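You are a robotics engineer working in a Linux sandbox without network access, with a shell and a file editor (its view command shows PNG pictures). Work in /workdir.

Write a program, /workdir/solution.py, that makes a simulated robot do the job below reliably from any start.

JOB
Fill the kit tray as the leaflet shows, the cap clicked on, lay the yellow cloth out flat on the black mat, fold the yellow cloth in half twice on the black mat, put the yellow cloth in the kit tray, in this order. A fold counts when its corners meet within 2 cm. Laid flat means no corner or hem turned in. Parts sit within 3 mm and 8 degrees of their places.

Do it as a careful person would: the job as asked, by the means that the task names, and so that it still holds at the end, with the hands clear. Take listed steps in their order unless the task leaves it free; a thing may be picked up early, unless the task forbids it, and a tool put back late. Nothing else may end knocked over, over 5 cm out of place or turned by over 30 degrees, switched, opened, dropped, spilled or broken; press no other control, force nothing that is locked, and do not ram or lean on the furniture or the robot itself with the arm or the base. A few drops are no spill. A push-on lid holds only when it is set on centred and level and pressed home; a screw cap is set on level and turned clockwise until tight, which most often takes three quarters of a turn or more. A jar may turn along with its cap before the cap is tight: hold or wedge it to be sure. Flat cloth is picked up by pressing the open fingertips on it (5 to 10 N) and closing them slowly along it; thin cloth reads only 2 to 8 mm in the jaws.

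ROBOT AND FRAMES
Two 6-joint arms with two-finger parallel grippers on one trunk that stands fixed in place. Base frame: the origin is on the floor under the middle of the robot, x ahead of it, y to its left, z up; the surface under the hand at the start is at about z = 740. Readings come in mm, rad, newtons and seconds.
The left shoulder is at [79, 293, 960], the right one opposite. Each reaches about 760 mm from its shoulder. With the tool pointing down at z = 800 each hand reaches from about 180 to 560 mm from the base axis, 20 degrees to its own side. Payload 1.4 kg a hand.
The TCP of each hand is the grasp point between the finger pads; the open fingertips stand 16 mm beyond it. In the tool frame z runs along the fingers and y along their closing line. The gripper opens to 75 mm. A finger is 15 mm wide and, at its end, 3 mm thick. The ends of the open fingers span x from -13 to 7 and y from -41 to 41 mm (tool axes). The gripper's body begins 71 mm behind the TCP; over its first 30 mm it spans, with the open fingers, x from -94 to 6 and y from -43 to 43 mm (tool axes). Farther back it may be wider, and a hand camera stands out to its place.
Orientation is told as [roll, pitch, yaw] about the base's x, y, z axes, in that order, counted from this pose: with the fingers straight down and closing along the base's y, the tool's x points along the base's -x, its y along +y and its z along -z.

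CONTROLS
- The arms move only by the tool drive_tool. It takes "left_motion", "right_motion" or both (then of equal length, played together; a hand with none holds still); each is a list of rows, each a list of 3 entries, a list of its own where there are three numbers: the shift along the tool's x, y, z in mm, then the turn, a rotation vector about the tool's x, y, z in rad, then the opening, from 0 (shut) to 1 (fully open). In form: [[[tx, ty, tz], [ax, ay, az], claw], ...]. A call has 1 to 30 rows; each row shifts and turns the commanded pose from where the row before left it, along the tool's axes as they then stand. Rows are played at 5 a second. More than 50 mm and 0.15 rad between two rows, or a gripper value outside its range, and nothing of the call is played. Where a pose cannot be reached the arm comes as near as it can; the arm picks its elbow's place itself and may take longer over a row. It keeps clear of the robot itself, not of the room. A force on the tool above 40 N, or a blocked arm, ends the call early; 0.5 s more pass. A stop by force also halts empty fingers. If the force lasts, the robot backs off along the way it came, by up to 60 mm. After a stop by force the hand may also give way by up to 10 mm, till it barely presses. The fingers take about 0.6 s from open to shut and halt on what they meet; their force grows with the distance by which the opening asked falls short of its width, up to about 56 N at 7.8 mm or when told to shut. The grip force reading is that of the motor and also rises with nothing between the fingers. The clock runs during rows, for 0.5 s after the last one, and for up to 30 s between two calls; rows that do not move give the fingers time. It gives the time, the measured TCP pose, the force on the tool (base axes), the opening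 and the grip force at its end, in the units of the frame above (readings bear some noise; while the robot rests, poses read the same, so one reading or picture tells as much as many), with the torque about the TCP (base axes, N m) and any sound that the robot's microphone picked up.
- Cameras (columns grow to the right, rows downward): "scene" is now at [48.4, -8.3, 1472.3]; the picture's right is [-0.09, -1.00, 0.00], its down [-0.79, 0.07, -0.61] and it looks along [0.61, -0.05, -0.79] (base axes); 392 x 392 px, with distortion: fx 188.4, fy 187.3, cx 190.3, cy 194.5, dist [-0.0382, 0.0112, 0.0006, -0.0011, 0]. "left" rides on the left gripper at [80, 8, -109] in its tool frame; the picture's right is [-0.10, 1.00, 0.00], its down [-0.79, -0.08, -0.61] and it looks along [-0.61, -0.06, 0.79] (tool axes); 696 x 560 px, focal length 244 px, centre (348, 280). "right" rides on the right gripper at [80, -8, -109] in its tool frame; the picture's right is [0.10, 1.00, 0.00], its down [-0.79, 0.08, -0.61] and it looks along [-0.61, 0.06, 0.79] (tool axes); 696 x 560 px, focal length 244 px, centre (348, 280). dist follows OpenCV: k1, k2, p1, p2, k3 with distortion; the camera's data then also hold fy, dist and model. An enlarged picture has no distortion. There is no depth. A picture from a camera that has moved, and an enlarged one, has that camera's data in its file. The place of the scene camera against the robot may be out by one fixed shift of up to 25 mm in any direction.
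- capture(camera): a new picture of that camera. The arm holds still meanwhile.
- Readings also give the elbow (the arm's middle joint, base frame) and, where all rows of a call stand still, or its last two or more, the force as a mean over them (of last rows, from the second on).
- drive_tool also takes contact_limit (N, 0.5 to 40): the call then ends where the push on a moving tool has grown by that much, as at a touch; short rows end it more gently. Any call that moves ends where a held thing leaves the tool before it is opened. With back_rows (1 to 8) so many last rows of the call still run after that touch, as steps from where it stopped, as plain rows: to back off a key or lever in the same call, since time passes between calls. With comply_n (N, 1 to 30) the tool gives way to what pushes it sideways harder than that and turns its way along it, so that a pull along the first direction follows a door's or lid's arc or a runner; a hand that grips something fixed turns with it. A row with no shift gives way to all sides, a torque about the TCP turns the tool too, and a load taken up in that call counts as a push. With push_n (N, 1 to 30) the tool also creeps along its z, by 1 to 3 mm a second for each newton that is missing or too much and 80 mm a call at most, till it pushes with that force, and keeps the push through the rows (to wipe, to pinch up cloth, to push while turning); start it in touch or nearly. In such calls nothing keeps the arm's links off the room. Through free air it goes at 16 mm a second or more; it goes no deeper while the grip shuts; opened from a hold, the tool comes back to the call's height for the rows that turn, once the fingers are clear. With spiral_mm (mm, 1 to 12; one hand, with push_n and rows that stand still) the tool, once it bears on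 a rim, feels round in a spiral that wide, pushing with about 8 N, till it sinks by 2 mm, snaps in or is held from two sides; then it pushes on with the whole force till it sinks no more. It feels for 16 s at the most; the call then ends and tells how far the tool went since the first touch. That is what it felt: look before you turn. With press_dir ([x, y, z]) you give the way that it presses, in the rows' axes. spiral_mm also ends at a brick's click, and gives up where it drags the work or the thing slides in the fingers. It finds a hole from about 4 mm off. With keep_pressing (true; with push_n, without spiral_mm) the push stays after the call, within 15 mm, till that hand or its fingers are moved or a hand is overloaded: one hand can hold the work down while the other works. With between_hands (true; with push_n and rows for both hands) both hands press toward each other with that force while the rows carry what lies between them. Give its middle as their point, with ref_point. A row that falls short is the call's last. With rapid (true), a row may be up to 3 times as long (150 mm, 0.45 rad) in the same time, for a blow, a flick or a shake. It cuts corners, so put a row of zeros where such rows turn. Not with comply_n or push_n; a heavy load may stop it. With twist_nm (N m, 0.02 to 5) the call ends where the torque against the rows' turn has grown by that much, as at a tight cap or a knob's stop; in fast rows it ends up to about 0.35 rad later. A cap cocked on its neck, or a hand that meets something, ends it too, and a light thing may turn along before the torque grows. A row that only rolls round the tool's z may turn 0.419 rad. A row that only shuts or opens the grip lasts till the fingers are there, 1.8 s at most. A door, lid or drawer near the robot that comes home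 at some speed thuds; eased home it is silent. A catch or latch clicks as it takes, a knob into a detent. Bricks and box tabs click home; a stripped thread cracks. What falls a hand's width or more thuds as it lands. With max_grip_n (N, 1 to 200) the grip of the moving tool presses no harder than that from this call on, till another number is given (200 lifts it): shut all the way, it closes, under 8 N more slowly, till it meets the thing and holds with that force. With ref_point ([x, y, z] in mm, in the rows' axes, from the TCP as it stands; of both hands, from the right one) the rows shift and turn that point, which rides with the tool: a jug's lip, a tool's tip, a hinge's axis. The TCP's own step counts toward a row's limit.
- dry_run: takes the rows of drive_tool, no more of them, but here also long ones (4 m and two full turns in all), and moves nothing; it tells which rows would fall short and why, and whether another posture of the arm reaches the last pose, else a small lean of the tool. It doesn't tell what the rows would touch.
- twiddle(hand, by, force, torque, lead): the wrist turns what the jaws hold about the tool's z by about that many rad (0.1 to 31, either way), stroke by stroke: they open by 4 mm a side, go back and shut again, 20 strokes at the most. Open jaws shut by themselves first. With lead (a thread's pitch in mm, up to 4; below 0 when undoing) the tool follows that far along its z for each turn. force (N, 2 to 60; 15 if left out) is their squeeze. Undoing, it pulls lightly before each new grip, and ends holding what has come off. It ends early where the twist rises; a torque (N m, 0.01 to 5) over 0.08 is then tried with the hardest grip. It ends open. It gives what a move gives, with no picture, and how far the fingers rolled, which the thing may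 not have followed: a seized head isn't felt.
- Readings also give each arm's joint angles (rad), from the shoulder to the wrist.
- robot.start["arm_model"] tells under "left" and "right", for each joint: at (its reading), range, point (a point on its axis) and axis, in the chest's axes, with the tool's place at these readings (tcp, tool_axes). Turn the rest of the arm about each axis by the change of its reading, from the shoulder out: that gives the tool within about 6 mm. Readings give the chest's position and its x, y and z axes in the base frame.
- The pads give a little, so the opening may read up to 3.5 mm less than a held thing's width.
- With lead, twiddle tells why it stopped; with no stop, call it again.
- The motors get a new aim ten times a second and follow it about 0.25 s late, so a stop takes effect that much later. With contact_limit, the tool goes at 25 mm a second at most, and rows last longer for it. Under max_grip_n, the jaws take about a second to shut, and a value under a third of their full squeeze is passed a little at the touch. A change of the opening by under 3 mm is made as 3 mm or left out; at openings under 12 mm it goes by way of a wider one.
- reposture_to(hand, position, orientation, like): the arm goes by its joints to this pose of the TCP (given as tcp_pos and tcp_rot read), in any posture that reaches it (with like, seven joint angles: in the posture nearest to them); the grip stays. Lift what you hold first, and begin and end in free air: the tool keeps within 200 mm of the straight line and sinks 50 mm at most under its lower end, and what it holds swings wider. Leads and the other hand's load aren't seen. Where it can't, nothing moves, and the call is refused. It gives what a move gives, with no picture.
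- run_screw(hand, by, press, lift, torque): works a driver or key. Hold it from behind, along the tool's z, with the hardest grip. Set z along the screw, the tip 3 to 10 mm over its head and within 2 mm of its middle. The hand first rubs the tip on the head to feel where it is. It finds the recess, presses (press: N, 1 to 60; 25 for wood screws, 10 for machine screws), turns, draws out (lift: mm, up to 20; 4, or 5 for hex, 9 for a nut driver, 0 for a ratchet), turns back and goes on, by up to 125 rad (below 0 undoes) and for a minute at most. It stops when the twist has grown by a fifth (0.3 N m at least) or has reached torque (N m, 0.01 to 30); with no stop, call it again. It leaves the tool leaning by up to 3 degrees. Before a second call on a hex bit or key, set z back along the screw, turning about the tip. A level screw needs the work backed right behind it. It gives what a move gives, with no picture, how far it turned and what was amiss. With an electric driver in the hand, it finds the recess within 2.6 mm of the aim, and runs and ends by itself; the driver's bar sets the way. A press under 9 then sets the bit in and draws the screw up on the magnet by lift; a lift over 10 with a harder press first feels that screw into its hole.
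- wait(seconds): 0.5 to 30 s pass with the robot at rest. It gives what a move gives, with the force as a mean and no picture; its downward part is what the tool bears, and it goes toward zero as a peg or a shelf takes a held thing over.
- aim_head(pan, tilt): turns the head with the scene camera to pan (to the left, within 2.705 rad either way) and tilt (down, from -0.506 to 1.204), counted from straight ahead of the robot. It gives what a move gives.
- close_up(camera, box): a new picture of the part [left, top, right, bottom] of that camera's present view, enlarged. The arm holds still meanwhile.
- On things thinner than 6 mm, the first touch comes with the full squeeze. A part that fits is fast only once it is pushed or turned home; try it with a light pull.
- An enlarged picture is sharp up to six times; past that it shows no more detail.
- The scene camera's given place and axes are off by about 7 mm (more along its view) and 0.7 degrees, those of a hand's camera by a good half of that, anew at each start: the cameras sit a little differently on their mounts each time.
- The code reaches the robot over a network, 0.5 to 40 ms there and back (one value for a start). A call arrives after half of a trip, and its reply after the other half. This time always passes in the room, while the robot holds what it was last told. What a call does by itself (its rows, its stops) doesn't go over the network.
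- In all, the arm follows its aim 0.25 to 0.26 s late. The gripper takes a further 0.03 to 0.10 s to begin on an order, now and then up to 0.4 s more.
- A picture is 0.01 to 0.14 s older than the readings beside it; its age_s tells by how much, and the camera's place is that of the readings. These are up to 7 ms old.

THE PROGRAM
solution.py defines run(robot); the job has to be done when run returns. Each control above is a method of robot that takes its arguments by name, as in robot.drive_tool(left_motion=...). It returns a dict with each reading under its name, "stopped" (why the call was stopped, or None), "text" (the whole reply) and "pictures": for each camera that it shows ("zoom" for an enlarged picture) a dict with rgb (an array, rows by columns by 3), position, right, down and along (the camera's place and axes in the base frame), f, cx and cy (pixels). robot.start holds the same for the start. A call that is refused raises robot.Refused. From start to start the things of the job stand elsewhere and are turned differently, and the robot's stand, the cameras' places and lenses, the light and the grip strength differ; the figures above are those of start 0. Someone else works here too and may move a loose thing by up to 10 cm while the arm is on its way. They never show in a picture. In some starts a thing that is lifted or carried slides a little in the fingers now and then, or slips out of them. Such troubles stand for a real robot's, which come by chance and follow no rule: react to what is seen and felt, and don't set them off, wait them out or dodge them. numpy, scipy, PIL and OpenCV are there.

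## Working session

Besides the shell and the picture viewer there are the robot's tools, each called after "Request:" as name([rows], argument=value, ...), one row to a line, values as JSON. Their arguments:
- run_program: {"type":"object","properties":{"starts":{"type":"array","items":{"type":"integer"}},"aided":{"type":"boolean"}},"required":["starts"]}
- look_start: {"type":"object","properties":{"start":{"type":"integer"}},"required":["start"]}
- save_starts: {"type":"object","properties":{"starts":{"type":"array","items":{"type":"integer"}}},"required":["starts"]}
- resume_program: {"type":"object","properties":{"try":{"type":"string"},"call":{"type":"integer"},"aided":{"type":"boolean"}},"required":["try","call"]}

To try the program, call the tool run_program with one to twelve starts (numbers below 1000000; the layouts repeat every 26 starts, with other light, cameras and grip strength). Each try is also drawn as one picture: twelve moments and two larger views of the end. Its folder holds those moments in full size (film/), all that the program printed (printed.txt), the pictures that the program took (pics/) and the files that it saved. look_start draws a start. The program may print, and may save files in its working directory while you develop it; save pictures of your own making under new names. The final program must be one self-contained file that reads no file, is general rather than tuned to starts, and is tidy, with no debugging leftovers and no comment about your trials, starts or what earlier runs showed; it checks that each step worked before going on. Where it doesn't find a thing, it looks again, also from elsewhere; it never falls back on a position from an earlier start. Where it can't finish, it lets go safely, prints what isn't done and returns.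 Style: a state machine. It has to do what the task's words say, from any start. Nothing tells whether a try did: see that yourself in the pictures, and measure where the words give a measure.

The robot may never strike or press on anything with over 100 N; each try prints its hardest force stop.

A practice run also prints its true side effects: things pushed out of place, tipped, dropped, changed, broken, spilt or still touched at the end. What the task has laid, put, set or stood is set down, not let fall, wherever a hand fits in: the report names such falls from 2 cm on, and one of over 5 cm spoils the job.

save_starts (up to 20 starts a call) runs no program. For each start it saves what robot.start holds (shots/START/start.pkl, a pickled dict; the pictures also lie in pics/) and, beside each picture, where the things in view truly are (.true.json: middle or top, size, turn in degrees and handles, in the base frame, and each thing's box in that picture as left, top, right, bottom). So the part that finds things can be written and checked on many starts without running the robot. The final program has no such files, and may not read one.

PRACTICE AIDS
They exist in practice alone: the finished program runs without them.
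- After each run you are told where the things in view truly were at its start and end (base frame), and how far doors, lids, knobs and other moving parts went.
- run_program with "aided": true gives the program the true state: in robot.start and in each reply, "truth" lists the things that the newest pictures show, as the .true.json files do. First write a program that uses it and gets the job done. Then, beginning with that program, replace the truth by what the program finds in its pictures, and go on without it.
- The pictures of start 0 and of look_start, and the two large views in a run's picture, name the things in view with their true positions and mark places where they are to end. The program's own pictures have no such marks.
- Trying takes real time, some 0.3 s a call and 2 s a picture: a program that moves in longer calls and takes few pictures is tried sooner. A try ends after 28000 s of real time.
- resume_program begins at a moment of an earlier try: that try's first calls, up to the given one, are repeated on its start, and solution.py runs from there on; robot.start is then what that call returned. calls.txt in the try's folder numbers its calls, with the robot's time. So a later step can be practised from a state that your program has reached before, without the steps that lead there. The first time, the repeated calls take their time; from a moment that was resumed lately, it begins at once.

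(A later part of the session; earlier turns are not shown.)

```bash
cd /workdir; cat src/55_cloth_sight.py; cat src/60_cloth_moves.py
```

```text
# ---------------------------------------------------------------- seeing cloth

SIDE = 250.0                                # of the square cloth
OUTLINE_BLUR = 1.5                          # outlines in pictures lie this far outside the cloth


def yellowness(rgb):
    return (np.minimum(rgb[..., 0], 1.5 * rgb[..., 1]) - rgb[..., 2] - np.maximum(rgb[..., 1] - rgb[..., 0], 0)) / (rgb.mean(-1) + 30)


def resample(contour, step=1.0):
    """Evenly spaced points along a closed contour."""
    closed = np.vstack([contour, contour[:1]])
    way = np.r_[0, np.cumsum(norm(np.diff(closed, axis=0)))]
    marks = np.arange(0, way[-1] - step / 2, step)
    return np.stack([np.interp(marks, way, values) for values in closed.T], -1)


def area(contour):
    return cross2(contour, np.roll(contour, -1, 0)).sum() / 2


def cloth_outline(views, height, middle, half, cell):
    """The counter-clockwise outline of the largest yellow thing round middle, taken to lie at this height, or None;
    and those points of it where it goes on out of sight."""
    steps = np.arange(-half, half, cell)
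    points = at(middle + np.stack(np.meshgrid(steps, steps), -1), height)
    yellow, seen = np.zeros((2,) + points.shape[:2], bool)
    for view in views:
        pixels = view.project(points)
        fresh = view.sees(pixels) & ~seen
        yellow[fresh], seen = sample(yellowness(view.rgb), pixels[fresh]) > 0.6, seen | fresh
    mask = ndimage.binary_opening(yellow).astype(np.uint8)
    contours = cv2.findContours(mask, cv2.RETR_EXTERNAL, cv2.CHAIN_APPROX_NONE)[0]
    contour = max(contours, key=cv2.contourArea, default=None)
    if contour is None or cv2.contourArea(contour) * cell ** 2 < 2500:
        return None, None
    columns, rows = contour[:, 0].T
    outline = ndimage.gaussian_filter1d(points[rows, columns, :2], 1.2, axis=0, mode="wrap")
    cut = ndimage.binary_dilation(~seen, iterations=3, border_value=1)[rows, columns]
    return resample(outline if area(outline) > 0 else outline[::-1]), outline[cut]


class Corner:
    """A jutting point of an outline, and the belief that it is one of the cloth's own corners.

    Such a corner is sharp and evenly lit, whereas the end of a fold is blunt and shaded."""

    def __init__(self, outline, index, views):
        self.index, self.xy = index, outline[index]
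        self.ahead, self.behind = (unit(outline[(index + sense * np.arange(14, 24)) % len(outline)].mean(0)
                                        - outline[(index + sense * np.arange(2, 8)) % len(outline)].mean(0)) for sense in (1, -1))
        self.inward = towards(heading(self.ahead) + (heading(self.behind) - heading(self.ahead)) % (2 * np.pi) / 2)
        offsets = np.stack(np.meshgrid(*[np.arange(-36, 37.0)] * 2), -1)
        points, near = at(self.xy + offsets, 3), norm(offsets) < 36
        view = max(views, key=lambda view: view.sees(view.project(points)).sum())
        pixels = view.project(points)
        inside = ndimage.binary_erosion(sample(yellowness(view.rgb), pixels) > 0.6, iterations=2) & near & view.sees(pixels)
        light = ndimage.gaussian_filter(np.log(sample(view.gray, pixels) + 1) * inside, 1.2)[inside]
        shading = np.std(light / ndimage.gaussian_filter(inside * 1.0, 1.2)[inside]) if inside.sum() > 40 else 1.0
        width = norm(outline[(index + 40) % len(outline)] - outline[index - 40])
        self.belief = expit(4.2 - 15.2 * inside.sum() / near.sum() - 0.68 * np.log(shading + 0.005) - width / 30)


def find_corners(outline, views):
    before, after = np.roll(outline, 9, 0) - outline, np.roll(outline, -9, 0) - outline
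    bend = np.arctan2(cross2(-before, after), np.sum(-before * after, -1))
    peaks = (bend == ndimage.maximum_filter1d(bend, 21, mode="wrap")) & (bend > 0.45)
    return [Corner(outline, index, views) for index in np.flatnonzero(peaks)]


def pinch_spots(view, near, outward, lines, opening):
    """For each closing line, the outmost places round near where both open fingertips land on the cloth."""
    steps = np.arange(-100, 101.0)
    cells = near + np.stack(np.meshgrid(steps, steps, indexing="ij"), -1)
    pixels = view.project(at(cells, 2))
    cloth = (sample(yellowness(view.rgb), pixels) > 0.6) & view.sees(pixels)
    depth = ndimage.distance_transform_edt(ndimage.binary_closing(cloth, iterations=2))
    for line in lines:
        firm = np.min([ndimage.shift(depth, line * share * opening, order=1) for share in (-0.5, 0, 0.5)], 0) >= 9
        spots = cells[firm & (norm(cells - near) < 65)]
        spots = spots[np.argsort(-spots @ outward)]
        yield spots[np.unique((np.linspace(0, 1, 50) ** 2 * (len(spots) - 1)).astype(int))[:len(spots)]]


class Sheet:
    """The outline of the cloth as it lies, and the four-sided shape that fits it.

    Seen along the heading nearest to yaw, the corners are far left, near left, near right and far right."""

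    def __init__(self, outline, yaw=0.0):
        self.outline, self.area = outline, area(outline)
        centre, _, angle = cv2.minAreaRect(outline.astype(np.float32))
        frame = Frame(centre, yaw + wrap(4 * (np.radians(angle) - yaw)) / 4)
        self.tips = (frame.local(outline) @ box_corners([1, 1]).T).argmax(0)
        lines = []
        for first, last in zip(self.tips, np.roll(self.tips, -1)):
            count = max((last - first) % len(outline), 12)
            points = outline[(first + np.arange(count // 10, count - count // 10)) % len(outline)]
            fit = cv2.fitLine(points.astype(np.float32), cv2.DIST_HUBER, 1.0, 0.01, 0.01).ravel().astype(float)
            along = fit[:2] * np.sign(fit[:2] @ (points[-1] - points[0]))
            lines.append((fit[2:] + left_of(along) * OUTLINE_BLUR, along))
        self.corners = np.array([a + u * cross2(b - a, v) / max(cross2(u, v), 0.3)
                                 for (a, u), (b, v) in zip(lines[-1:] + lines, lines)])
        self.centre = self.corners.mean(0)
        self.edges = np.roll(self.corners, -1, 0) - self.corners
        self.sides = norm(self.edges)
        self.diagonals = norm(self.corners[:2] - self.corners[2:])
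        self.frame = Frame(self.centre, heading(self.edges[2] - self.edges[0] + left_of(self.edges[1] - self.edges[3])))
        self.half = np.array([self.sides[::2].mean(), self.sides[1::2].mean()]) / 2
        self.nicks = np.array([norm(outline - corner).min() for corner in self.corners])
        misses = np.abs(np.min(cross2(unit(self.edges), outline[:, None] - self.corners), 1) + OUTLINE_BLUR)
        self.bulge = misses[(norm(outline[:, None] - self.corners) > 1.5 * self.nicks + 15).all(1)].max(initial=0)
        sharp = norm(outline[(self.tips + 10) % len(outline)] - outline[self.tips - 10]) < 16.8
        self.nicks[sharp & (self.nicks < 12)] *= 0.4

    @property
    def open(self):
        """Whether it is the whole square, but for ripples and tucked corners."""
        return np.abs(self.sides - SIDE).max() < 22 and self.area > SIDE ** 2 * 0.96 and self.nicks.max() < 36 and self.bulge < 11

    @property
    def flat(self):
        """Whether it is the whole square, with no corner or hem turned in."""
        return (self.open and np.abs(self.sides - SIDE - 2).max() < 7 and np.ptp(self.diagonals) < 8
                and self.nicks.max() < 5 and self.bulge < 7)

    @property
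    def quartered(self):
        """Whether it is folded twice, with the corners meeting."""
        return np.abs(self.half - 65).max() < 12 and 14000 < self.area < 20500 and self.nicks.max() < 13

    @property
    def packed(self):
        """Whether it still is that pad, allowing for the sag that it gets in being carried."""
        return np.abs(self.sides - 117).max() < 26 and 13500 < self.area < 19200 and self.nicks.max() < 15

# ---------------------------------------------------------------- handling cloth

PINCH_GAP = 50.0
APART = 22.0                                # the least gap between the two arms


def crowding(gaps):
    """What it costs that the two arms come this near each other."""
    return np.where(gaps > APART, np.clip((APART + 35 - gaps) / 50, 0, 1) ** 2, np.inf)


def tcp_for(tips, axes):
    """The TCP that puts the lowest point of the shut fingertips at tips."""
    return tips - axes @ [-3.0, 0.0, TIP] + UP * 10 * np.abs(axes[..., 2, :1])


def cheapest_pair(options):
    """The cost and the numbers of the cheapest among one or two arms' (costs, balls) that keep them apart, or None."""
    if min(len(costs) for costs, _ in options) == 0:
        return None
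    if len(options) == 1:
        return options[0][0].min(), [options[0][0].argmin()]
    for count, enough in ((1, 0.02), (14, 0.3), (50, np.inf)):
        few = [np.argsort(costs)[np.unique((np.linspace(0, 1, count) ** 3 * (len(costs) - 1)).astype(int))] for costs, _ in options]
        (first, (ones, radii)), (second, (others, _)) = options
        gaps = ball_gap((ones[few[0], None], radii), (others[None, few[1]], radii))
        sums = first[few[0], None] + second[few[1]] + crowding(gaps.reshape(*gaps.shape[:2], -1).min(-1))
        if sums.min() - first.min() - second.min() < enough:
            return sums.min(), [numbers[i] for numbers, i in zip(few, np.unravel_index(sums.argmin(), sums.shape))]
    return None


class ClothHands:
    """Pinches cloth and carries it along paths of the fingertips."""

    TURN, TILT, ROLL = grid(np.arange(-4, 5) * 0.2, np.arange(-9, 13) * 0.1, np.arange(-4, 5) * 0.24)
    SWIVELS = Rotation.from_euler("ZXY", np.stack([TURN, ROLL, -TILT], -1)).as_matrix()

    def __init__(self, rig, bench):
        self.rig, self.bench = rig, bench
        self.yaw, self.axes, self.bite = {}, {}, {}
        self.holding, self.untouched = set(), False

    def tip(self, arm):
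        position, axes = arm.goal
        return position - tcp_for(np.zeros(3), axes)

    def can_touch(self, arm, spots, axes, opening, room=0.12):
        """For any number of spots and axes, whether the fingers can come down on the bench there and touch nothing else."""
        rig, positions = self.rig, tcp_for(at(spots), axes)
        good = rig.allows(arm, positions, axes, room, 10) & rig.allows(arm, positions + UP * 58, axes, room, 10)
        good[good] = rig.clearance(positions[good], axes[good], skim=40, gap=opening) > 6
        return good

    def postures(self, arm, xy, closing, leeway, senses):
        """The costs, yaws and axes of the ways to pinch at xy with the jaws shutting along the line closing."""
        out = heading(xy - arm.base)
        offs = np.arange(-int(leeway / 0.1), int(leeway / 0.1) + 1) * 0.1
        yaws = heading(closing) + np.concatenate([offs + sense * np.pi / 2 for sense in senses])
        yaw, tilt = grid(out + wrap(yaws - out), np.arange(-0.5, 0.96, 0.05))
        axes = hand_axes(yaw, tilt)
        good = self.can_touch(arm, xy, axes, PINCH_GAP)
        for shift in (25, -15):
            good &= self.rig.allows(arm, tcp_for(at(xy + towards(out) * shift, 50), axes), axes)
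        cost = 0.5 * np.abs(tilt) + 0.1 * (yaw - out) ** 2 + 4 * (towards(yaw) @ closing) ** 2
        return cost[good], yaw[good], axes[good]

    def plan(self, spots, closings, leeway=0.0, senses=None):
        """The cost and each hand's (yaw, axes) for pinching at {arm: xy}, or None.

        A hand that is named in senses must face to that side of its closing line."""
        ways = {arm: self.postures(arm, xy, closings[arm], leeway, [senses[arm]] if arm in (senses or ()) else [1, -1])
                for arm, xy in spots.items()}
        best = cheapest_pair([(cost, arm.balls(tcp_for(at(spots[arm]), axes), axes)) for arm, (cost, _, axes) in ways.items()])
        return best and (best[0], {arm: (ways[arm][1][i], ways[arm][2][i]) for arm, i in zip(ways, best[1])})

    def pose(self, arm, xy, height):
        return tcp_for(at(xy, height), self.axes[arm]), self.axes[arm]

    def slide(self, strokes, push, gaps=None, rows=7, others=None):
        """Press the fingertips on the bench and draw them along {arm: (from, to)} while the jaws go through gaps."""
        paths = dict(others or {})
        for arm, (start, end) in strokes.items():
            touches = self.rig.joint_path(arm, [self.pose(arm, xy, 2) for xy in np.linspace(start, end, rows + 1)])
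            paths[arm] = [q + arm.give(q, -UP * push) for q in touches]
        claws = None if gaps is None else dict.fromkeys(strokes, np.linspace(*gaps, rows + 1) / FULL_GAP)
        return self.rig.play(paths, claws)

    def shove_plan(self, tracks, turn):
        """The cost and the hands' axes for drawing fingertips along {arm: points} while they turn, or None.

        A hand that does it alone has its jaws open, so both of its fingertips must be level."""
        options, ways = [], {}
        for arm, points in tracks.items():
            out = np.arctan2(*(points - arm.base).T[::-1])
            swing, tilt = grid(np.arange(-6, 7) * 0.3, np.arange(0, 0.91, 0.15))
            axes = hand_axes(out.mean() + swing[:, None] + turn * np.linspace(-0.5, 0.5, len(points)), tilt[:, None],
                             out if len(tracks) == 2 else None)
            good = self.can_touch(arm, points, axes, 0 if len(tracks) == 2 else 64).all(1)
            ways[arm], some = axes[good], [0, len(points) // 2, -1]
            balls = arm.balls(tcp_for(at(points), axes[good])[:, some], axes[good][:, some])
            options.append(((0.5 * tilt + 0.1 * swing ** 2)[good], balls))
        best = cheapest_pair(options)
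        return best and (best[0], {arm: ways[arm][i] for arm, i in zip(ways, best[1])})

    def shove(self, tracks, axes, push=4.0):
        """Press the fingertips on the cloth and draw it along {arm: points}."""
        rig, starts = self.rig, {arm: points[0] for arm, points in tracks.items()}
        self.approach(starts, {arm: (0, axes[arm][0]) for arm in tracks}, 0 if len(tracks) == 2 else 64)
        self.hover(starts, 16)
        rig.settle(*starts, within=2.5)
        self.hover(starts, 2, step=6)
        self.slide({arm: (xy, xy) for arm, xy in starts.items()}, push, rows=1)
        aims = {arm: points[-1] for arm, points in tracks.items()}
        ends = {arm: aims[arm] + self.touch(arm) - starts[arm] for arm in tracks}
        touches = {arm: rig.joint_path(arm, zip(tcp_for(at(tracks[arm], 2), axes[arm]), axes[arm])) for arm in tracks}
        rig.play({arm: [q + arm.give(q, -UP * push) for q in touches[arm]] for arm in tracks})
        self.axes = {arm: axes[arm][-1] for arm in tracks}
        for _ in range(3):
            strokes = {arm: (xy, xy + ends[arm] - self.touch(arm)) for arm, xy in aims.items()}
            if max(norm(end - start) for start, end in strokes.values()) < 2:
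                break
            self.slide(strokes, push, rows=1)
            aims = {arm: end for arm, (_, end) in strokes.items()}
        self.rise({arm: self.touch(arm) for arm in tracks})

    def rise(self, spots):
        """Stop pressing at {arm: xy} and lift the hands off the cloth."""
        self.hover(spots, 4, step=50)
        self.rig.play({arm: np.linspace(arm.aim, self.rig.raised(arm, arm.aim, 45), 5)[1:] for arm in spots})

    def touch(self, arm):
        """Where over the bench the fingertips are."""
        position, axes = arm.pose
        return (position - tcp_for(np.zeros(3), axes))[:2]

    def hover(self, spots, height, **options):
        self.follow({arm: [self.pose(arm, xy, height)] for arm, xy in spots.items()}, **options)

    def follow(self, goals, **options):
        if not self.rig.move(goals, **options):
            raise Trouble("a hand was stopped on its way: " + str(self.rig.reply["stopped"]))

    def adopt(self, ways):
        for arm, way in ways.items():
            self.yaw[arm], self.axes[arm] = way

    def approach(self, spots, ways, opening, waiting=None):
        """Swing the hands to over {arm: xy}, while another may go to wait at the joint readings {arm: q}."""
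        self.adopt(ways)
        goals = {arm: self.rig.joint_path(arm, [self.pose(arm, xy, 60)])[0] for arm, xy in spots.items()} | (waiting or {})
        self.rig.swing(goals, claws=dict.fromkeys(goals, opening / FULL_GAP))
        untouched, self.untouched = self.untouched, False
        if untouched and not self.bench.cloth_unmoved():
            raise Trouble("the cloth has been moved")

    def pinch(self, spots, opening, push=6.0, slack=None):
        """Pinch the cloth at {arm: xy}, while a hand that holds it already gives way by {arm: shift}; True if all hold it."""
        rig, still = self.rig, {arm: (xy, xy) for arm, xy in spots.items()}
        self.hover(spots, 16, claws=dict.fromkeys(spots, opening / FULL_GAP))
        rig.settle(*spots, within=2.5)
        self.hover(spots, 2, step=6)
        self.slide(still, push, rows=2)
        self.holding |= set(spots)
        others = {arm: rig.joint_path(arm, [(arm.goal[0] + shift * min(i / 5, 1), arm.goal[1]) for i in range(1, 9)])
                  for arm, shift in (slack or {}).items()}
        if not self.slide(still, push, (opening, 0), others=others):
            rig.sync(*spots)
            self.slide(still, push, (0, 0), 4)
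        self.hover(spots, 8, claws=dict.fromkeys(spots, 0))
        return self.holds(*spots)

    def best_pinch(self, arm, near, outward, opening, give):
        """The spot and the (yaw, axes) that pinch the cloth the farthest outward, as the hand's camera shows it; or None."""
        rig, other, options = self.rig, self.rig.other(arm), []
        turns, tilt = np.array([0, -0.3, 0.3, -0.6, 0.6]), np.arcsin(-self.axes[arm][2, 0])
        rests = [other.balls(other.goal[0] + shift, other.goal[1]) for shift in (0, give)]
        for turn, spots in zip(turns, pinch_spots(rig.hand_view(arm), near, outward, towards(self.yaw[arm] + turns + np.pi / 2), opening)):
            index, change = grid(np.arange(len(spots)), np.arange(-3, 4) * 0.12)
            spots, axes = spots[index], hand_axes(self.yaw[arm] + turn, np.clip(tilt + change, -0.5, 1.0))
            good = self.can_touch(arm, spots, axes, opening, 0.05) & (rig.mat.local(spots)[:, 0] > -MAT_HALF[0] - 3)
            for height, rest in itertools.product((0, 55), rests):
                good[good] = ball_gap(arm.balls(tcp_for(at(spots[good], height), axes[good]), axes[good]), rest) > APART - 6
            merits = spots @ outward - 25 * abs(turn) - 8 * np.abs(change)
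            options += [(merits[i], spots[i], (self.yaw[arm] + turn, axes[i])) for i in np.flatnonzero(good)]
        return max(options, key=lambda option: option[0])[1:] if options else None

    def take(self, arm, near, outward, opening, give=np.zeros(3), within=np.inf):
        """Pinch the point of the cloth that juts outward, within so much of where the hand hovers; True if it holds.

        The other hand gives way by so much meanwhile."""
        for _ in range(3):
            found = self.best_pinch(arm, near, outward, opening, give)
            if found is None or norm(found[0] - near) > within:
                log('   no spot', arm.name, found and (found[0] - near).round())
                return False
            log('   take', arm.name, (found[0] - near).round(), round(found[1][0] - self.yaw[arm], 2))
            near, (self.yaw[arm], self.axes[arm]) = found
            self.hover({arm: near}, 50, claws={arm: opening / FULL_GAP})
            if self.pinch({arm: near}, opening, slack={self.rig.other(arm): give} if give.any() else None):
                self.bite[arm] = opening
                return True
            opening, give = opening + 10, np.zeros(3)
            self.hover({arm: near}, 55, claws={arm: opening / FULL_GAP})
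            self.holding.discard(arm)
        return False

    def spread(self, outward, opening=PINCH_GAP):
        """Let go by undoing the pinch: press on the cloth and draw the outer fingers along {arm: outward}."""
        self.axes = {arm: arm.goal[1] for arm in outward}
        spots = {arm: self.tip(arm)[:2] for arm in outward}
        ends = {}
        for arm, axes in self.axes.items():
            ends[arm] = spots[arm] + axes[:2, 1] * np.sign(axes[:2, 1] @ outward[arm]) * (opening / 2 + 5)
        self.hover(spots, 2, step=6)
        self.slide({arm: (xy, xy) for arm, xy in spots.items()}, 4, rows=2)
        self.slide({arm: (spots[arm], ends[arm]) for arm in spots}, 4, (0, opening + 8))
        self.holding -= set(spots)
        self.rise(ends)

    def holds(self, *arms):
        return all(0.5 < arm.gap < 25 for arm in arms)

    def carry_axes(self, arm, tip, turn, last, level=False, trail=None):
        """The hand's possible axes with its fingertips at tip, what they cost in twist of the cloth, and the arm's balls."""
        axes = rot_z(self.yaw[arm] + turn) @ self.SWIVELS @ rot_z(-self.yaw[arm]) @ self.axes[arm]
        cost = self.TURN ** 2 + 0.5 * self.TILT ** 2 + 0.5 * self.ROLL ** 2
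        if level and last:
            cost = np.where(self.ROLL == 0, cost + 8 * self.TURN ** 2, np.inf)
        if trail is not None:
            lean = self.ROLL * (left_of(towards(self.yaw[arm] + turn)) @ trail)
            cost = cost + 30 * (self.TURN ** 2 + self.TILT ** 2) + (0.75 - lean) * (0.5 + 4 * last)
        good = cost < np.inf
        good[good] = self.rig.allows(arm, tcp_for(tip, axes[good]), axes[good], 0.16, 13)
        for side, height in itertools.product((-28, 28), (2, 50)) if level and last else ():
            good[good] = self.rig.allows(arm, tcp_for(at(tip[:2] + axes[good, :2, 1] * side, height), axes[good]), axes[good], 0.05, 8)
        return axes[good], cost[good], arm.balls(tcp_for(tip, axes[good]), axes[good])

    def carry_cost(self, paths, turns, **ending):
        """What it costs to take the hands, turned by turns, along {arm: points}; inf if they cannot go there."""
        stations, total = list(zip(*paths.values())), 0.0
        for i, turn in reversed(list(enumerate(np.broadcast_to(turns, len(stations))))):
            best = cheapest_pair([self.carry_axes(arm, tip, turn, i == len(stations) - 1, **ending)[1:]
                                  for arm, tip in zip(paths, stations[i])])
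            if best is None:
                return np.inf
            total += best[0] / len(stations)
        return total

    def carry(self, paths, turn=0.0, step=20.0, **ending):
        """Take the fingertips along {arm: points} while the hands turn.

        Level ends with both fingertips equally high; with trail, the fingers lean that way to lay the ridge over."""
        points = np.array([[self.tip(arm)] + list(path) for arm, path in paths.items()])
        way = np.r_[0, np.cumsum(norm(np.diff(points, axis=1)).max(0) + 1e-6)]
        marks = np.concatenate([np.linspace(a, b, int((b - a) / 50) + 2)[1:] for a, b in zip(way, way[1:])])
        tips = np.array([[np.interp(marks, way, values) for values in path.T] for path in points]).transpose(2, 0, 1)
        options, choices = [], []
        for mark, station in zip(marks, tips):
            options.append([self.carry_axes(arm, tip, turn * mark / way[-1], mark == marks[-1], **ending) for arm, tip in zip(paths, station)])
            best = cheapest_pair([option[1:] for option in options[-1]])
            if best is None:
                raise Trouble(f"the cloth cannot be carried to {np.round(station.mean(0))}")
            choices.append(best[1])
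        goals = {}
        for k, arm in enumerate(paths):
            before, total, backs = arm.goal[1][None], np.zeros(1), []
            for option, choice in zip(options, choices):
                axes, cost, balls = option[k]
                if len(paths) == 2:
                    centres, radii = option[1 - k][2]
                    cost = cost + np.minimum(crowding(ball_gap(balls, (centres[choice[1 - k]], radii))), 100)
                sums = total + 4 * (3 - axes.reshape(-1, 9) @ before.reshape(-1, 9).T)
                before, total = axes, sums.min(1) + cost
                backs.append(sums.argmin(1))
            index, goals[arm] = total.argmin(), []
            for station, option, choice, back in list(zip(tips, options, choices, backs))[::-1]:
                choice[k], axes, index = index, option[k][0][index], back[index]
                goals[arm].insert(0, (tcp_for(station[k], axes), axes))
            self.yaw[arm], self.axes[arm] = self.yaw[arm] + turn, rot_z(turn) @ self.axes[arm]
        self.follow(goals, step=step)

    def withdraw(self, *arms):
        """Let go of a ridge that lies on its side: open a little and draw the fingers back."""
        self.rig.grip(dict.fromkeys(arms, 0.25), 3)
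        self.holding -= set(arms)
        backs = {arm: (arm.goal[0] - arm.goal[1][:, 2] * 30, arm.goal[1]) for arm in arms}
        self.rig.move({arm: [back, (back[0] + UP * 50, back[1])] for arm, back in backs.items()}, step=10)

    def lower(self, arms):
        """Bring the hands that hold the cloth down to the bench, over the mat if they can get there; True if they did."""
        mat = self.rig.mat
        for within in (60, 0, np.inf):
            tips = np.array([self.tip(arm) for arm in arms])
            if tips[:, 2].max() < TABLE_Z + 40:
                return True
            offset = at(mat.world(np.clip(mat.local(tips.mean(0)), -within, within)), 25) - tips.mean(0)
            with contextlib.suppress(Trouble):
                self.carry({arm: [tip + offset * [1, 1, 0], tip + offset] for arm, tip in zip(arms, tips)})
                return True
        return False

    def let_go(self):
        """Set the cloth down; if two hands cannot do that, one of them leaves it to the other."""
        while self.holding:
            arms = [arm for arm in self.rig.arms if arm in self.holding]
            arms = arms if self.lower(arms) else arms[:1]
            self.rig.grip(dict.fromkeys(arms, 0.6), 5)
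            self.holding -= set(arms)
            self.rig.park(*arms)
```

```bash
cd /workdir; cat src/61_spreading.py; cat off/first3.py; cat off/mk.py
```

```text
# ---------------------------------------------------------------- laying the cloth out

HANG = 290.0                                # from this height the cloth hangs free


class Grab:
    """Two corners of the cloth's outline, and how likely they are the two ends of one of its hems.

    A hem is as long as a side, the more nearly so the less crumpled the cloth is, and it is evenly lit up to its
    edge where a fold is shaded."""

    def __init__(self, outline, left, right, view):
        self.left, self.right = left, right
        self.chord = norm(left.xy - right.xy)
        self.line = (left.xy - right.xy) / self.chord
        arc = min((np.roll(outline, -a.index, 0)[:(b.index - a.index) % len(outline)] for a, b in ((left, right), (right, left))), key=len)
        pixels = np.array([view.project(at(arc + left_of(unit(np.gradient(arc, axis=0))) * depth, 3))[15:-15] for depth in (4, 14)])
        steps = np.abs(np.diff(np.log(sample(view.gray, pixels) + 1), axis=0))[0, view.sees(pixels).all(0)]
        shading = (steps.sum() + 0.5) / (len(steps) + 5)
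        self.leeway = np.interp(area(outline) / SIDE ** 2, [0.6, 0.8], [70, 15])
        misfit = max(abs(len(arc) - SIDE - 2) - 9, 0) / self.leeway
        self.worth = expit((266 - self.chord) / 3) * expit(0.65 * np.log(left.belief * right.belief) - np.log(shading + 0.01) - misfit - 2.3)
        self.sense = 1 if cross2(self.line, outline.mean(0) - right.xy) > 0 else -1       # the hands move away from the cloth

    def shifted(self, shift):
        """The same pair, if the cloth lay elsewhere."""
        grab = copy.deepcopy(self)
        grab.left.xy, grab.right.xy = self.left.xy + shift, self.right.xy + shift
        return grab

    def matches(self, ends):
        """Whether it takes the cloth at these two points."""
        return norm(np.array([[self.left.xy], [self.right.xy]]) - ends).min(0).max() < 40


class Lane:
    """A way to lay the hanging cloth at a place: the hands come down along a run, from a start that may lie aside.

    If it begins beyond the bench's front edge, that edge opens whatever is turned under at the trailing hem."""

    def __init__(self, place, sense, run, aside=0.0, combs=False):
        self.place, self.sense, self.run, self.aside, self.combs, self.cost = place, sense, run, aside, combs, np.inf

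    def paths(self, arms, span):
        run, lift = self.run, 15 * (self.sense > 0)
        backs, heights = np.array([run, run, run - 30, run - 90, 50, 0]), (HANG, 195 + lift, 165 + lift, 140, 35, 15)
        middles = np.c_[self.sense * (SIDE / 2 - 9 - backs), np.sign(self.aside) * np.maximum(abs(self.aside) + backs - run, 0)]
        return {arm: [at(self.place.world(middle + [0, arm.side * span / 2]), height) for middle, height in zip(middles, heights)]
                for arm in arms}


class SpreadHands(ClothHands):
    """Lifts the cloth by its corners until it hangs free, and lays it down again while drawing it along."""

    OPENING = 42.0
    HEM_SPAN = SIDE - 2 * OPENING - 12      # between the fingertips, when they hold the two ends of a hem
    SINGLE = 3.1                            # a pinch of one layer reads less than this

    def __init__(self, rig, bench):
        super().__init__(rig, bench)
        self.lanes, self.hints, self.tried = None, [], []

    def free(self, points, margin=8.0):
        """Whether cloth that lies at these points keeps off what stands on the bench."""
        return all((np.abs(frame.local(points)) > half + margin).any(-1).all() for frame, half, _ in self.rig.obstacles.values())

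    def lift_paths(self, ends, place, span):
        """Paths from the two ends of the held edge up and round, to span apart over the place; and the turn."""
        held = Frame(ends.mean(0), heading(ends[0] - ends[1]) - np.pi / 2)
        turn, widths = wrap(place.yaw - held.yaw), np.interp(range(6), [-1, 1], [norm(ends[0] - ends[1]), span])
        frames = [Frame(held.xy + (place.xy - held.xy) * share, held.yaw + turn * share) for share in np.linspace(0, 1, 6)]
        return {arm: [at(frame.world([0, arm.side * width / 2]), height)
                      for frame, width, height in zip(frames, widths, (80, 200, 260, 280, HANG, HANG))] for arm in self.rig.arms}, turn

    def lane_cost(self, lane):
        """How awkward a lane is for the hands; inf if they cannot go along it."""
        paths, place = lane.paths(self.rig.arms, self.HEM_SPAN), lane.place
        if min(path[0][0] for path in paths.values()) < BEAM_FRONT + (18 if lane.combs else 45):
            return np.inf
        self.adopt(dict.fromkeys(paths, (place.yaw, hand_axes(place.yaw, 0.3))))
        swept = place.world(np.stack(grid(-lane.sense * np.arange(130, lane.run - 90, 20), np.arange(-125, 126, 25)), -1))
        return (self.carry_cost(paths, 0.0, level=True) + 0.2 * (lane.run < 290) + 0.4 * (not self.free(swept))
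                + 0.5 * (not lane.combs) + abs(lane.aside) / 300)

    def find_lanes(self):
        """The lanes to those places on the mat where the hands can go on to fold the cloth, best first."""
        mat, arms, lanes = self.rig.mat, self.rig.arms, []
        for x, y in zip(*grid([-20, 0, 20], [-38, -20, 0, 20, 38])):
            places = [Frame(mat.world([x, y]), yaw) for yaw in mat.yaw + np.arange(-1, 2) * np.pi / 2 if abs(yaw) < 1]
            plans = [self.plan({arm: place.world([0, arm.side * (SIDE / 2 - 12)]) for arm in arms}, dict.fromkeys(arms, place.axes[0]))
                     for place in places]
            if not any(plans) or not self.free(polygon_samples(places[0].world(box_corners([SIDE / 2] * 2)), 8, 0)[0]):
                continue
            over = (Lane(Frame(places[0].xy, mat.yaw), 1, x + SIDE / 2 - 9 - BENCH_EDGE + beyond, aside, True)
                    for beyond in (26, 14) for aside in (0, 30, 60, -60, 90, -90, 120, -120))
            options = [Lane(place, sense, run) for place in places for sense in (1, -1) for run in (330, 280)]
            for lane in options + list(itertools.islice((lane for lane in over if self.lane_cost(lane) < np.inf), 1)):
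                lane.cost = self.lane_cost(lane) + min(plan[0] for plan in plans if plan) + 0.1 * np.hypot(x / 20, y / 38)
                lanes.append(lane)
        return sorted((lane for lane in lanes if lane.cost < np.inf), key=lambda lane: lane.cost)

    def corners_of(self, sheet, views):
        """The corners of the cloth's outline, with what the last move tells about them."""
        corners = [corner for corner in find_corners(sheet.outline, views) if self.rig.mat.local(corner.xy)[0] > -MAT_HALF[0] - 22]
        for corner, (xy, odds) in itertools.product(corners, self.hints):
            xy = sheet.outline[(sheet.outline @ xy).argmax()] if norm(xy) < 2 else xy
            if norm(corner.xy - xy) < 30:
                corner.belief = odds * corner.belief / (1 + (odds - 1) * corner.belief)
        return corners

    def grabs_of(self, sheet, corners, view):
        """The pairs of corners, the most promising first.

        A pair that was tried just now counts for less. A tucked corner is to trail, and over the bench's edge at best."""
        grabs = [Grab(sheet.outline, a, b, view) for a, b in itertools.permutations(corners, 2)
                 if norm(a.xy - b.xy) > 150 and unit(a.xy - b.xy)[1] > -0.5]
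        for grab in grabs:
            grab.worth *= 0.4 ** sum(grab.matches(ends) for ends in self.tried) / self.rig.varied(1.0) ** 2
            if sheet.open:
                nicks = [sheet.nicks[norm(sheet.corners - corner.xy).argmin()] for corner in (grab.left, grab.right)]
                grab.worth *= np.interp(nicks, [4, 12], [1, 0.35]).prod() * (0.5 if grab.sense < 0 and self.lanes[0].combs else 1)
        return sorted(grabs, key=lambda grab: -grab.worth)

    def make_room(self, tip, spot, line):
        """The cost, the left hand's axes while it holds the cloth at tip, and the right hand's way to pinch at spot; or None."""
        left, right = self.rig.arms
        axes, *holding = self.carry_axes(left, tip, 0.0, False)
        costs, yaws, pinches = self.postures(right, spot, line, 0.6, [-1])
        best = cheapest_pair([(0.2 * holding[0], holding[1]), (costs, right.balls(tcp_for(at(spot), pinches), pinches))])
        return best and (best[0], axes[best[1][0]], (yaws[best[1][1]], pinches[best[1][1]]))

    def lane_for(self, ends, sense, span):
        """The cost and the lane for laying the cloth that the hands hold at these ends, or None."""
        for lane in [lane for lane in self.lanes if lane.sense == sense][:16]:
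            lift, turn = self.lift_paths(ends, lane.place, span)
            if (self.carry_cost(lane.paths(self.rig.arms, span), turn, level=True) < 2.5
                    and self.carry_cost(lift, np.linspace(0, turn, 6)) < 2.5):
                return lane.cost + 0.1 * turn ** 2, lane
        return None

    def plan_grab(self, grab):
        """The cost, the spots and the hands' ways for laying the cloth by these two corners, or None."""
        left, right = self.rig.arms
        spots = {arm: corner.xy + corner.inward * 16 - arm.side * grab.line * self.OPENING / 2
                 for arm, corner in ((left, grab.left), (right, grab.right))}
        first = self.plan({left: spots[left]}, {left: grab.line}, 0.6, {left: -1})
        if first is None:
            return None
        self.adopt(first[1])
        taut = grab.line * np.clip(grab.chord - 205, 0, self.OPENING) / 2
        ends = np.array([spots[left] - taut, spots[right] + taut])
        second = self.make_room(at(ends[0], 12), ends[1], grab.line)
        if second is None:
            return None
        self.adopt({right: second[2]})
        lane = self.lane_for(ends, grab.sense, max(norm(ends[0] - ends[1]), self.HEM_SPAN))
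        return lane and (first[0] + second[0] + lane[0], spots, first[1] | {right: second[2]})

    def best_grab(self, grabs):
        """The most promising of the pairs that the hands can take, with its plan; or None."""
        best = (0.0, None)
        for grab in grabs[:14]:
            plan = grab.worth > best[0] and self.plan_grab(grab)
            if plan and grab.worth / (1 + 0.15 * plan[0]) > best[0]:
                best = (grab.worth / (1 + 0.15 * plan[0]), (grab, *plan[1:]))
        return best[1]

    def take_pair(self, grab, spots, ways):
        """Pinch one corner, lean that hand out of the way and pinch the other; True if both hold."""
        rig, (left, right) = self.rig, self.rig.arms
        axes = ways[right][1]
        places = (tcp_for(at(spots[right] - grab.line * 110 + [ahead, 0], 150), axes) for ahead in (0, 40, 80))
        aside = next((right.reach((place, axes)) for place in places if rig.allows(right, place, axes[None], 0.1, 25)), None)
        self.approach({left: spots[left]}, ways, self.OPENING, None if aside is None else {right: aside})
        if not self.take(left, spots[left], -grab.left.inward, self.OPENING, within=grab.leeway + 22):
            return False
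        give = np.r_[grab.line, 0] * -np.clip(grab.chord - 205, 0, self.OPENING) / 2
        tip, spot, upright = at(self.tip(left)[:2], 12), spots[right] - give[:2] * 0.6, left.goal
        room = self.make_room(tip + give, spot, grab.line)
        if room is not None:
            self.follow({left: [(tcp_for(tip, room[1]), room[1])]})
            self.approach({right: spot}, {right: room[2]}, self.OPENING)
            if self.take(right, spot, -grab.right.inward, self.OPENING, give, grab.leeway + 22):
                return True
            rig.park(right)
            self.follow({left: [upright]})
        log('   room', room is not None)
        self.spread({left: grab.line}, self.OPENING)
        return False

    def lay_by_pair(self, grab, spots, ways):
        """True if the cloth was lifted by both corners and laid on the mat."""
        rig, (left, right) = self.rig, self.rig.arms
        self.tried.append(np.array([grab.left.xy, grab.right.xy]))
        if not self.take_pair(grab, spots, ways):
            return False
        self.hints, self.tried = [], []
        ends = np.array([self.tip(arm)[:2] for arm in rig.arms])
        span = max(norm(ends[0] - ends[1]), self.HEM_SPAN + 2 * self.OPENING - sum(self.bite.values()))
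        found = self.lane_for(ends, grab.sense, span) or self.lane_for(ends, -grab.sense, span)
        if found is None:
            return False
        lane = found[1]
        place, sense = lane.place, lane.sense
        lift, turn = self.lift_paths(ends, place, span)
        log('   gaps', left.gap, right.gap, 'width', round(norm(ends[0] - ends[1])), 'span', round(span), 'turn', round(turn, 2), 'lane', rig.mat.local(place.xy), round(place.yaw, 2), (lane.sense, round(lane.run)), lane.aside, 'COMBS' * lane.combs, list(self.bite.values()))
        self.carry({arm: path[:1] for arm, path in lift.items()})
        self.carry({arm: path[1:] for arm, path in lift.items()}, turn)
        paths = lane.paths(rig.arms, span)
        self.carry({arm: path[:1] for arm, path in paths.items()})
        self.carry({arm: path[1:] for arm, path in paths.items()}, level=True)
        kept, odds = self.holds(*spots), [2.0 if arm.gap < self.SINGLE else 0.4 for arm in rig.arms]
        self.spread({arm: place.axes[1] * arm.side for arm in spots}, self.OPENING)
        self.tried = [place.world([[sense * SIDE / 2, arm.side * (span / 2 + self.OPENING + 6)] for arm in rig.arms])]
        self.hints = [*zip(self.tried[0], odds), (-sense * place.axes[0], 2.0)]
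        return kept

    def plan_tow(self, grab):
        """The corner and the plan for drawing the cloth along the bench until both hands reach this pair; or None."""
        mat, options = self.rig.mat, []
        for (corner, other), arm, sense in itertools.product(itertools.permutations([grab.left, grab.right]), self.rig.arms, (1, -1)):
            middle, line = mat.world([-20, 10]), unit(corner.xy - other.xy)
            way, spot = unit(middle - other.xy), corner.xy + corner.inward * 16 - line * self.OPENING / 2
            end = middle + way * 95
            plan = way @ line > 0.2 and (end - spot) @ way > 50 and self.plan({arm: spot}, {arm: line}, 0.8, {arm: sense})
            if plan:
                self.adopt(plan[1])
                path = [at(spot, 50), at((spot + end) / 2, 60), at(end, 15)]
                turn = wrap(heading(way) + sense * np.pi / 2 - plan[1][arm][0])
                cost = plan[0] + self.carry_cost({arm: path}, np.linspace(0, turn, 3), level=True) - way @ line
                options.append((cost, corner, arm, spot, plan[1], path, turn))
        best = min(options, key=lambda option: option[0], default=(np.inf,))
        return best[1:] if best[0] < np.inf else None

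    def tow(self, corner, arm, spot, ways, path, turn):
        """True if the cloth was drawn along the bench by the corner."""
        self.approach({arm: spot}, ways, self.OPENING)
        if not self.take(arm, spot, -corner.inward, self.OPENING):
            return False
        log('   tow gap', arm.gap, arm.name, 'turn', round(turn, 2), self.rig.mat.local(np.array(path)[[0, -1]]).round())
        way = unit(path[-1][:2] - spot)
        self.carry({arm: [self.tip(arm) + UP * 40, *path[1:]]}, turn + ways[arm][0] - self.yaw[arm], level=True)
        kept, odds = self.holds(arm), 3.0 if arm.gap < self.SINGLE else 0.5
        self.spread({arm: way}, self.OPENING)
        self.hints, self.tried = [(path[-1][:2] + way * self.OPENING, odds)], []
        return kept

    def plan_trail(self, corner):
        """The corner and the plan for lifting the cloth by it and drawing it out where both hands reach it; or None."""
        mat, options = self.rig.mat, []
        spot = corner.xy + corner.inward * (13 + self.OPENING / 2)
        for arm, sense in itertools.product(self.rig.arms, (1, -1)):
            plan = self.plan({arm: spot}, {arm: corner.inward}, 0.8, {arm: sense})
            if plan is None:
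                continue
            self.adopt(plan[1])
            lines = []
            for x, y, way in zip(*grid([-60, -20, 20, 60], [-30, 0, 30, 60], np.arange(16) * np.pi / 8)):
                lane = Frame(mat.world([x, y]), way)
                strip = lane.world(np.stack(grid(np.arange(-190, 171, 30), [-70, 0, 70]), -1))
                if self.free(strip, 20) and mat.local(strip)[:, 0].min() > -165 and strip[:, 0].min() > 200:
                    lines.append((norm(lane.xy - [400, 0]) / 300 + 0.6 * np.cos(way) ** 2, lane))
            for cost, lane in sorted(lines, key=lambda line: line[0])[:24]:
                path = [at(lane.world([along, 0]), height) for along, height in ((-190, 335), (-175, 300), (100, 35), (140, 15))]
                turn = wrap(lane.yaw + sense * np.pi / 2 - plan[1][arm][0] + np.pi)
                options.append((cost + plan[0] + self.carry_cost({arm: path}, turn, level=True), corner, arm, spot, plan[1], path, turn))
        best = min(options, key=lambda option: option[0], default=(np.inf,))
        return best[1:] if best[0] < np.inf else None

    def trail(self, corner, arm, spot, ways, path, turn):
        """True if the cloth was lifted by the corner and drawn out behind it."""
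        self.approach({arm: spot}, ways, self.OPENING)
        if not self.take(arm, spot, -corner.inward, self.OPENING):
            return False
        start, way = self.tip(arm), unit(path[-1] - path[0] - UP * (path[-1] - path[0])[2])[:2]
        log('   gap', arm.gap, arm.name, 'turn', round(turn, 2), self.rig.mat.local(np.array(path)[[0, -1]]).round())
        self.carry({arm: [start + UP * 70, at(start + (path[0] - start) * 0.3, 280), path[0]]}, turn + ways[arm][0] - self.yaw[arm])
        self.carry({arm: path[1:]}, level=True)
        kept, odds = self.holds(arm), 3.0 if arm.gap < self.SINGLE else 0.5
        self.spread({arm: way}, self.OPENING)
        self.hints, self.tried = [(path[-1][:2] + way * (self.OPENING + 10), odds), (-way, 4.0)], []
        return kept

    def plan_stroke(self, starts, ends):
        """The cost, the tracks and the axes for drawing two points of the cloth to their ends, or None."""
        count, plans = int(norm(ends - starts).max() / 12) + 3, []
        for arms in (self.rig.arms, self.rig.arms[::-1]):
            tracks = {arm: np.linspace(start, end, count) for arm, start, end in zip(arms, starts, ends)}
            plan = self.shove_plan(tracks, 0.0)
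            if plan is not None:
                plans.append((plan[0], tracks, plan[1]))
        return min(plans, key=lambda plan: plan[0], default=None)

    def plan_drawing(self, sheet, grab):
        """A stroke on the leading corners that draws the spread cloth to where both hands reach this pair; or None."""
        mat = self.rig.mat
        for shift in sorted(np.stack(grid([-40, 0, 40], np.arange(-220, 221, 40)), -1) @ mat.axes, key=norm):
            outline = sheet.outline + shift
            if (mat.local(outline)[:, 0].min() > -MAT_HALF[0] and self.free(outline, 15)
                    and all(self.plan_grab(grab.shifted(shift - unit(shift) * short)) for short in (0, 18))):
                leading = sheet.outline[sheet.tips[np.argsort(sheet.corners @ shift)[2:]]]
                for depth in (35, 70):
                    starts = leading + unit(sheet.centre - leading) * depth
                    if plan := self.plan_stroke(starts, starts + shift):
                        return plan
        return None

    def fetch(self, spot):
        """True if the cloth was pinched at this spot and set down on the mat."""
        plans = [self.plan({arm: spot}, {arm: left_of(unit(spot - arm.base))}, 1.0) for arm in self.rig.arms]
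        if not any(plans):
            return False
        ways = min(filter(None, plans), key=lambda plan: plan[0])[1]
        spots = dict.fromkeys(ways, spot)
        self.approach(spots, ways, self.OPENING)
        held = self.pinch(spots, self.OPENING)
        self.carry(dict.fromkeys(ways, [at(spot, 60), at(spot + (self.rig.mat.xy - spot) * 0.3, 220)]))
        self.let_go()
        return held

    def plan_clearing(self, xy):
        """A stroke that draws the cloth along the bench, away from this place; or None."""
        outline, along = self.bench.cloth, self.rig.mat.axes[1]
        edge, way = outline[norm(outline - xy).argmin()], along * np.sign((outline.mean(0) - xy) @ along)
        starts = [edge + unit(outline.mean(0) - edge) * depth for depth in (40, 55, 70)]
        tracks = ({arm: np.linspace(start, start + way * 60, 6)} for start in starts for arm in self.rig.arms)
        return next(((track, plan[1]) for track in tracks if (plan := self.shove_plan(track, 0.0))), None)

    def plan_smoothing(self, sheet, place):
        """A stroke on two opposite corners that presses them down, squares the cloth up and takes it towards the place."""
        yaw = sheet.frame.yaw + np.clip(wrap(4 * (place.yaw - sheet.frame.yaw)) / 4, -0.25, 0.25)
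        aims = Frame(place.xy, yaw).world(box_corners([SIDE / 2 + 2] * 2))
        inward = unit(sheet.centre - sheet.corners)
        needs = np.maximum(sheet.nicks[:2], sheet.nicks[2:]) - sheet.diagonals / 3
        for depth, k in itertools.product((20, 45, 80), np.argsort(-needs)):
            plan = self.plan_stroke((sheet.corners + inward * depth)[k::2], (aims + unit(place.xy - aims) * depth)[k::2])
            if plan is not None:
                return plan
        return None
exec(open('/workdir/off/mk.py').read())
import glob,re
R=[]
for d in sorted(glob.glob('/workdir/runs/17[3-9]_start*')):
    r=int(d.split('/')[-1].split('_')[0])
    try: L=open(d+'/log.txt').read().replace('np.float64','').split('\n')
    except: continue
    st='';rec=None
    for l in L:
        w=l.split()
        if not w: continue
        if w[0]=='STATE': st=w[1]
        if w[0][0]=='#': k_=int(w[0][1:])
        if w[0]=='halve': rec={'arm':w[-3],'turn':float(w[-1]),'k':k_,'along':np.array(re.findall(r'-?\d+\.\d*',l)[2:4],float)}
        if rec is None: continue
        if w[0]=='lean': rec['lean']={a:(b,c) for a,b,c in eval(l.split('lean')[1])}
        if st in('quarter','halve') and w[0] in('slip','down','out','laid','swivel','pinned') and 'near' in l:
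            v=np.array([eval(x) for x in re.findall(r'\[.*?\]',l)]); rec[w[0]]=v
            if w[0]=='out':
                s=rec['slip']; ch=(rec['out'][1]-rec['out'][0]-(s[1]-s[0])*[-1,1,0])[:2]
                k=int(ch@[7,-12]>0)
                p=rec['laid']; near=(p[k]-p[1-k])[:2]; f=(p[3]-p[2]).astype(float)
                j=int(f[0]*near[0]/12+np.clip(f[2],-2,2)>0); far=(p[2+j]-p[3-j])[:2]
                D=pickle.load(open(f"{d}/d{rec['k']:02d}.pkl",'rb')); S=Sheet(D['outline'],D['mat'][1]); C=D['C'][:,:2]
                al=unit(rot_z(-rec['turn'])[:2,:2]@rec['along']); inw=left_of(al)*(1 if rec['arm']=='right' else -1)
                def order(P):
                    Lc=(P-P.mean(0))@np.c_[inw,al]; return P[[np.argmax(Lc@q) for q in ([-1,1],[-1,-1],[1,1],[1,-1])]]
                E,T=order(S.corners),order(C)
                mid=lambda P:np.array([(P[0]+P[1])/2,(P[2]+P[3])/2])
                line=unit(np.diff(mid(T),axis=0)[0]); al=left_of(line)*np.sign(left_of(line)@al)
                e=(mid(E)-mid(T))@al; sl=3.5*(r>=177)
                shear=((T[0]-T[1])@line,(T[2]-T[3])@line)
                a=rec['arm']; o='left' if a=='right' else 'right'; ln=rec['lean']
                print(d.split('/')[-1].replace('_start','/').ljust(8),a[0],'%4.1f'%rec['turn'],'pred near%4.0f far%4.0f'%(2*(sl-e[0]),-2*e[1]),'shear%4.0f%4.0f'%shear,'len%4.0f%4.0f'%(norm(T[0]-T[1]),norm(T[2]-T[3])),'| near%4d%4d'%tuple(near),'far%4d%4d'%tuple(far),'lean %.2f %.2f'%(ln[a][0],ln[o][0]),'z',*(D['C'][:,2]-740).round().astype(int))
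exec(open('/workdir/off/base.py').read())
import os
G = {}; log = print
def job_of(run, n):
    if not os.path.exists(f'/workdir/shots/{n}'): os.symlink(f'/workdir/shots/{n % 26}', f'/workdir/shots/{n}')
    job = Job.__new__(Job); job.rig, d = load_state(Fake(n), f'/workdir/runs/{run}_start{n}/state.pkl'); job.troubles, job.clearings, job.halvings, job.widest, job.towed = 0, 0, 0, 0.0, False; job.begin('flatten'); job.home = job.stand = None
    B = job.bench = Bench(job.rig); job.parts, job.cloth = PartHands(job.rig, B), FoldHands(job.rig, B); B.tray = Tray(*d['tray'])
    for p in PARTS: B.put(p, B.seat(p))
    return job
def look_of(run, n, k): return pickle.load(open(f'/workdir/runs/{run}_start{n}/d{k:02d}.pkl', 'rb'))
```

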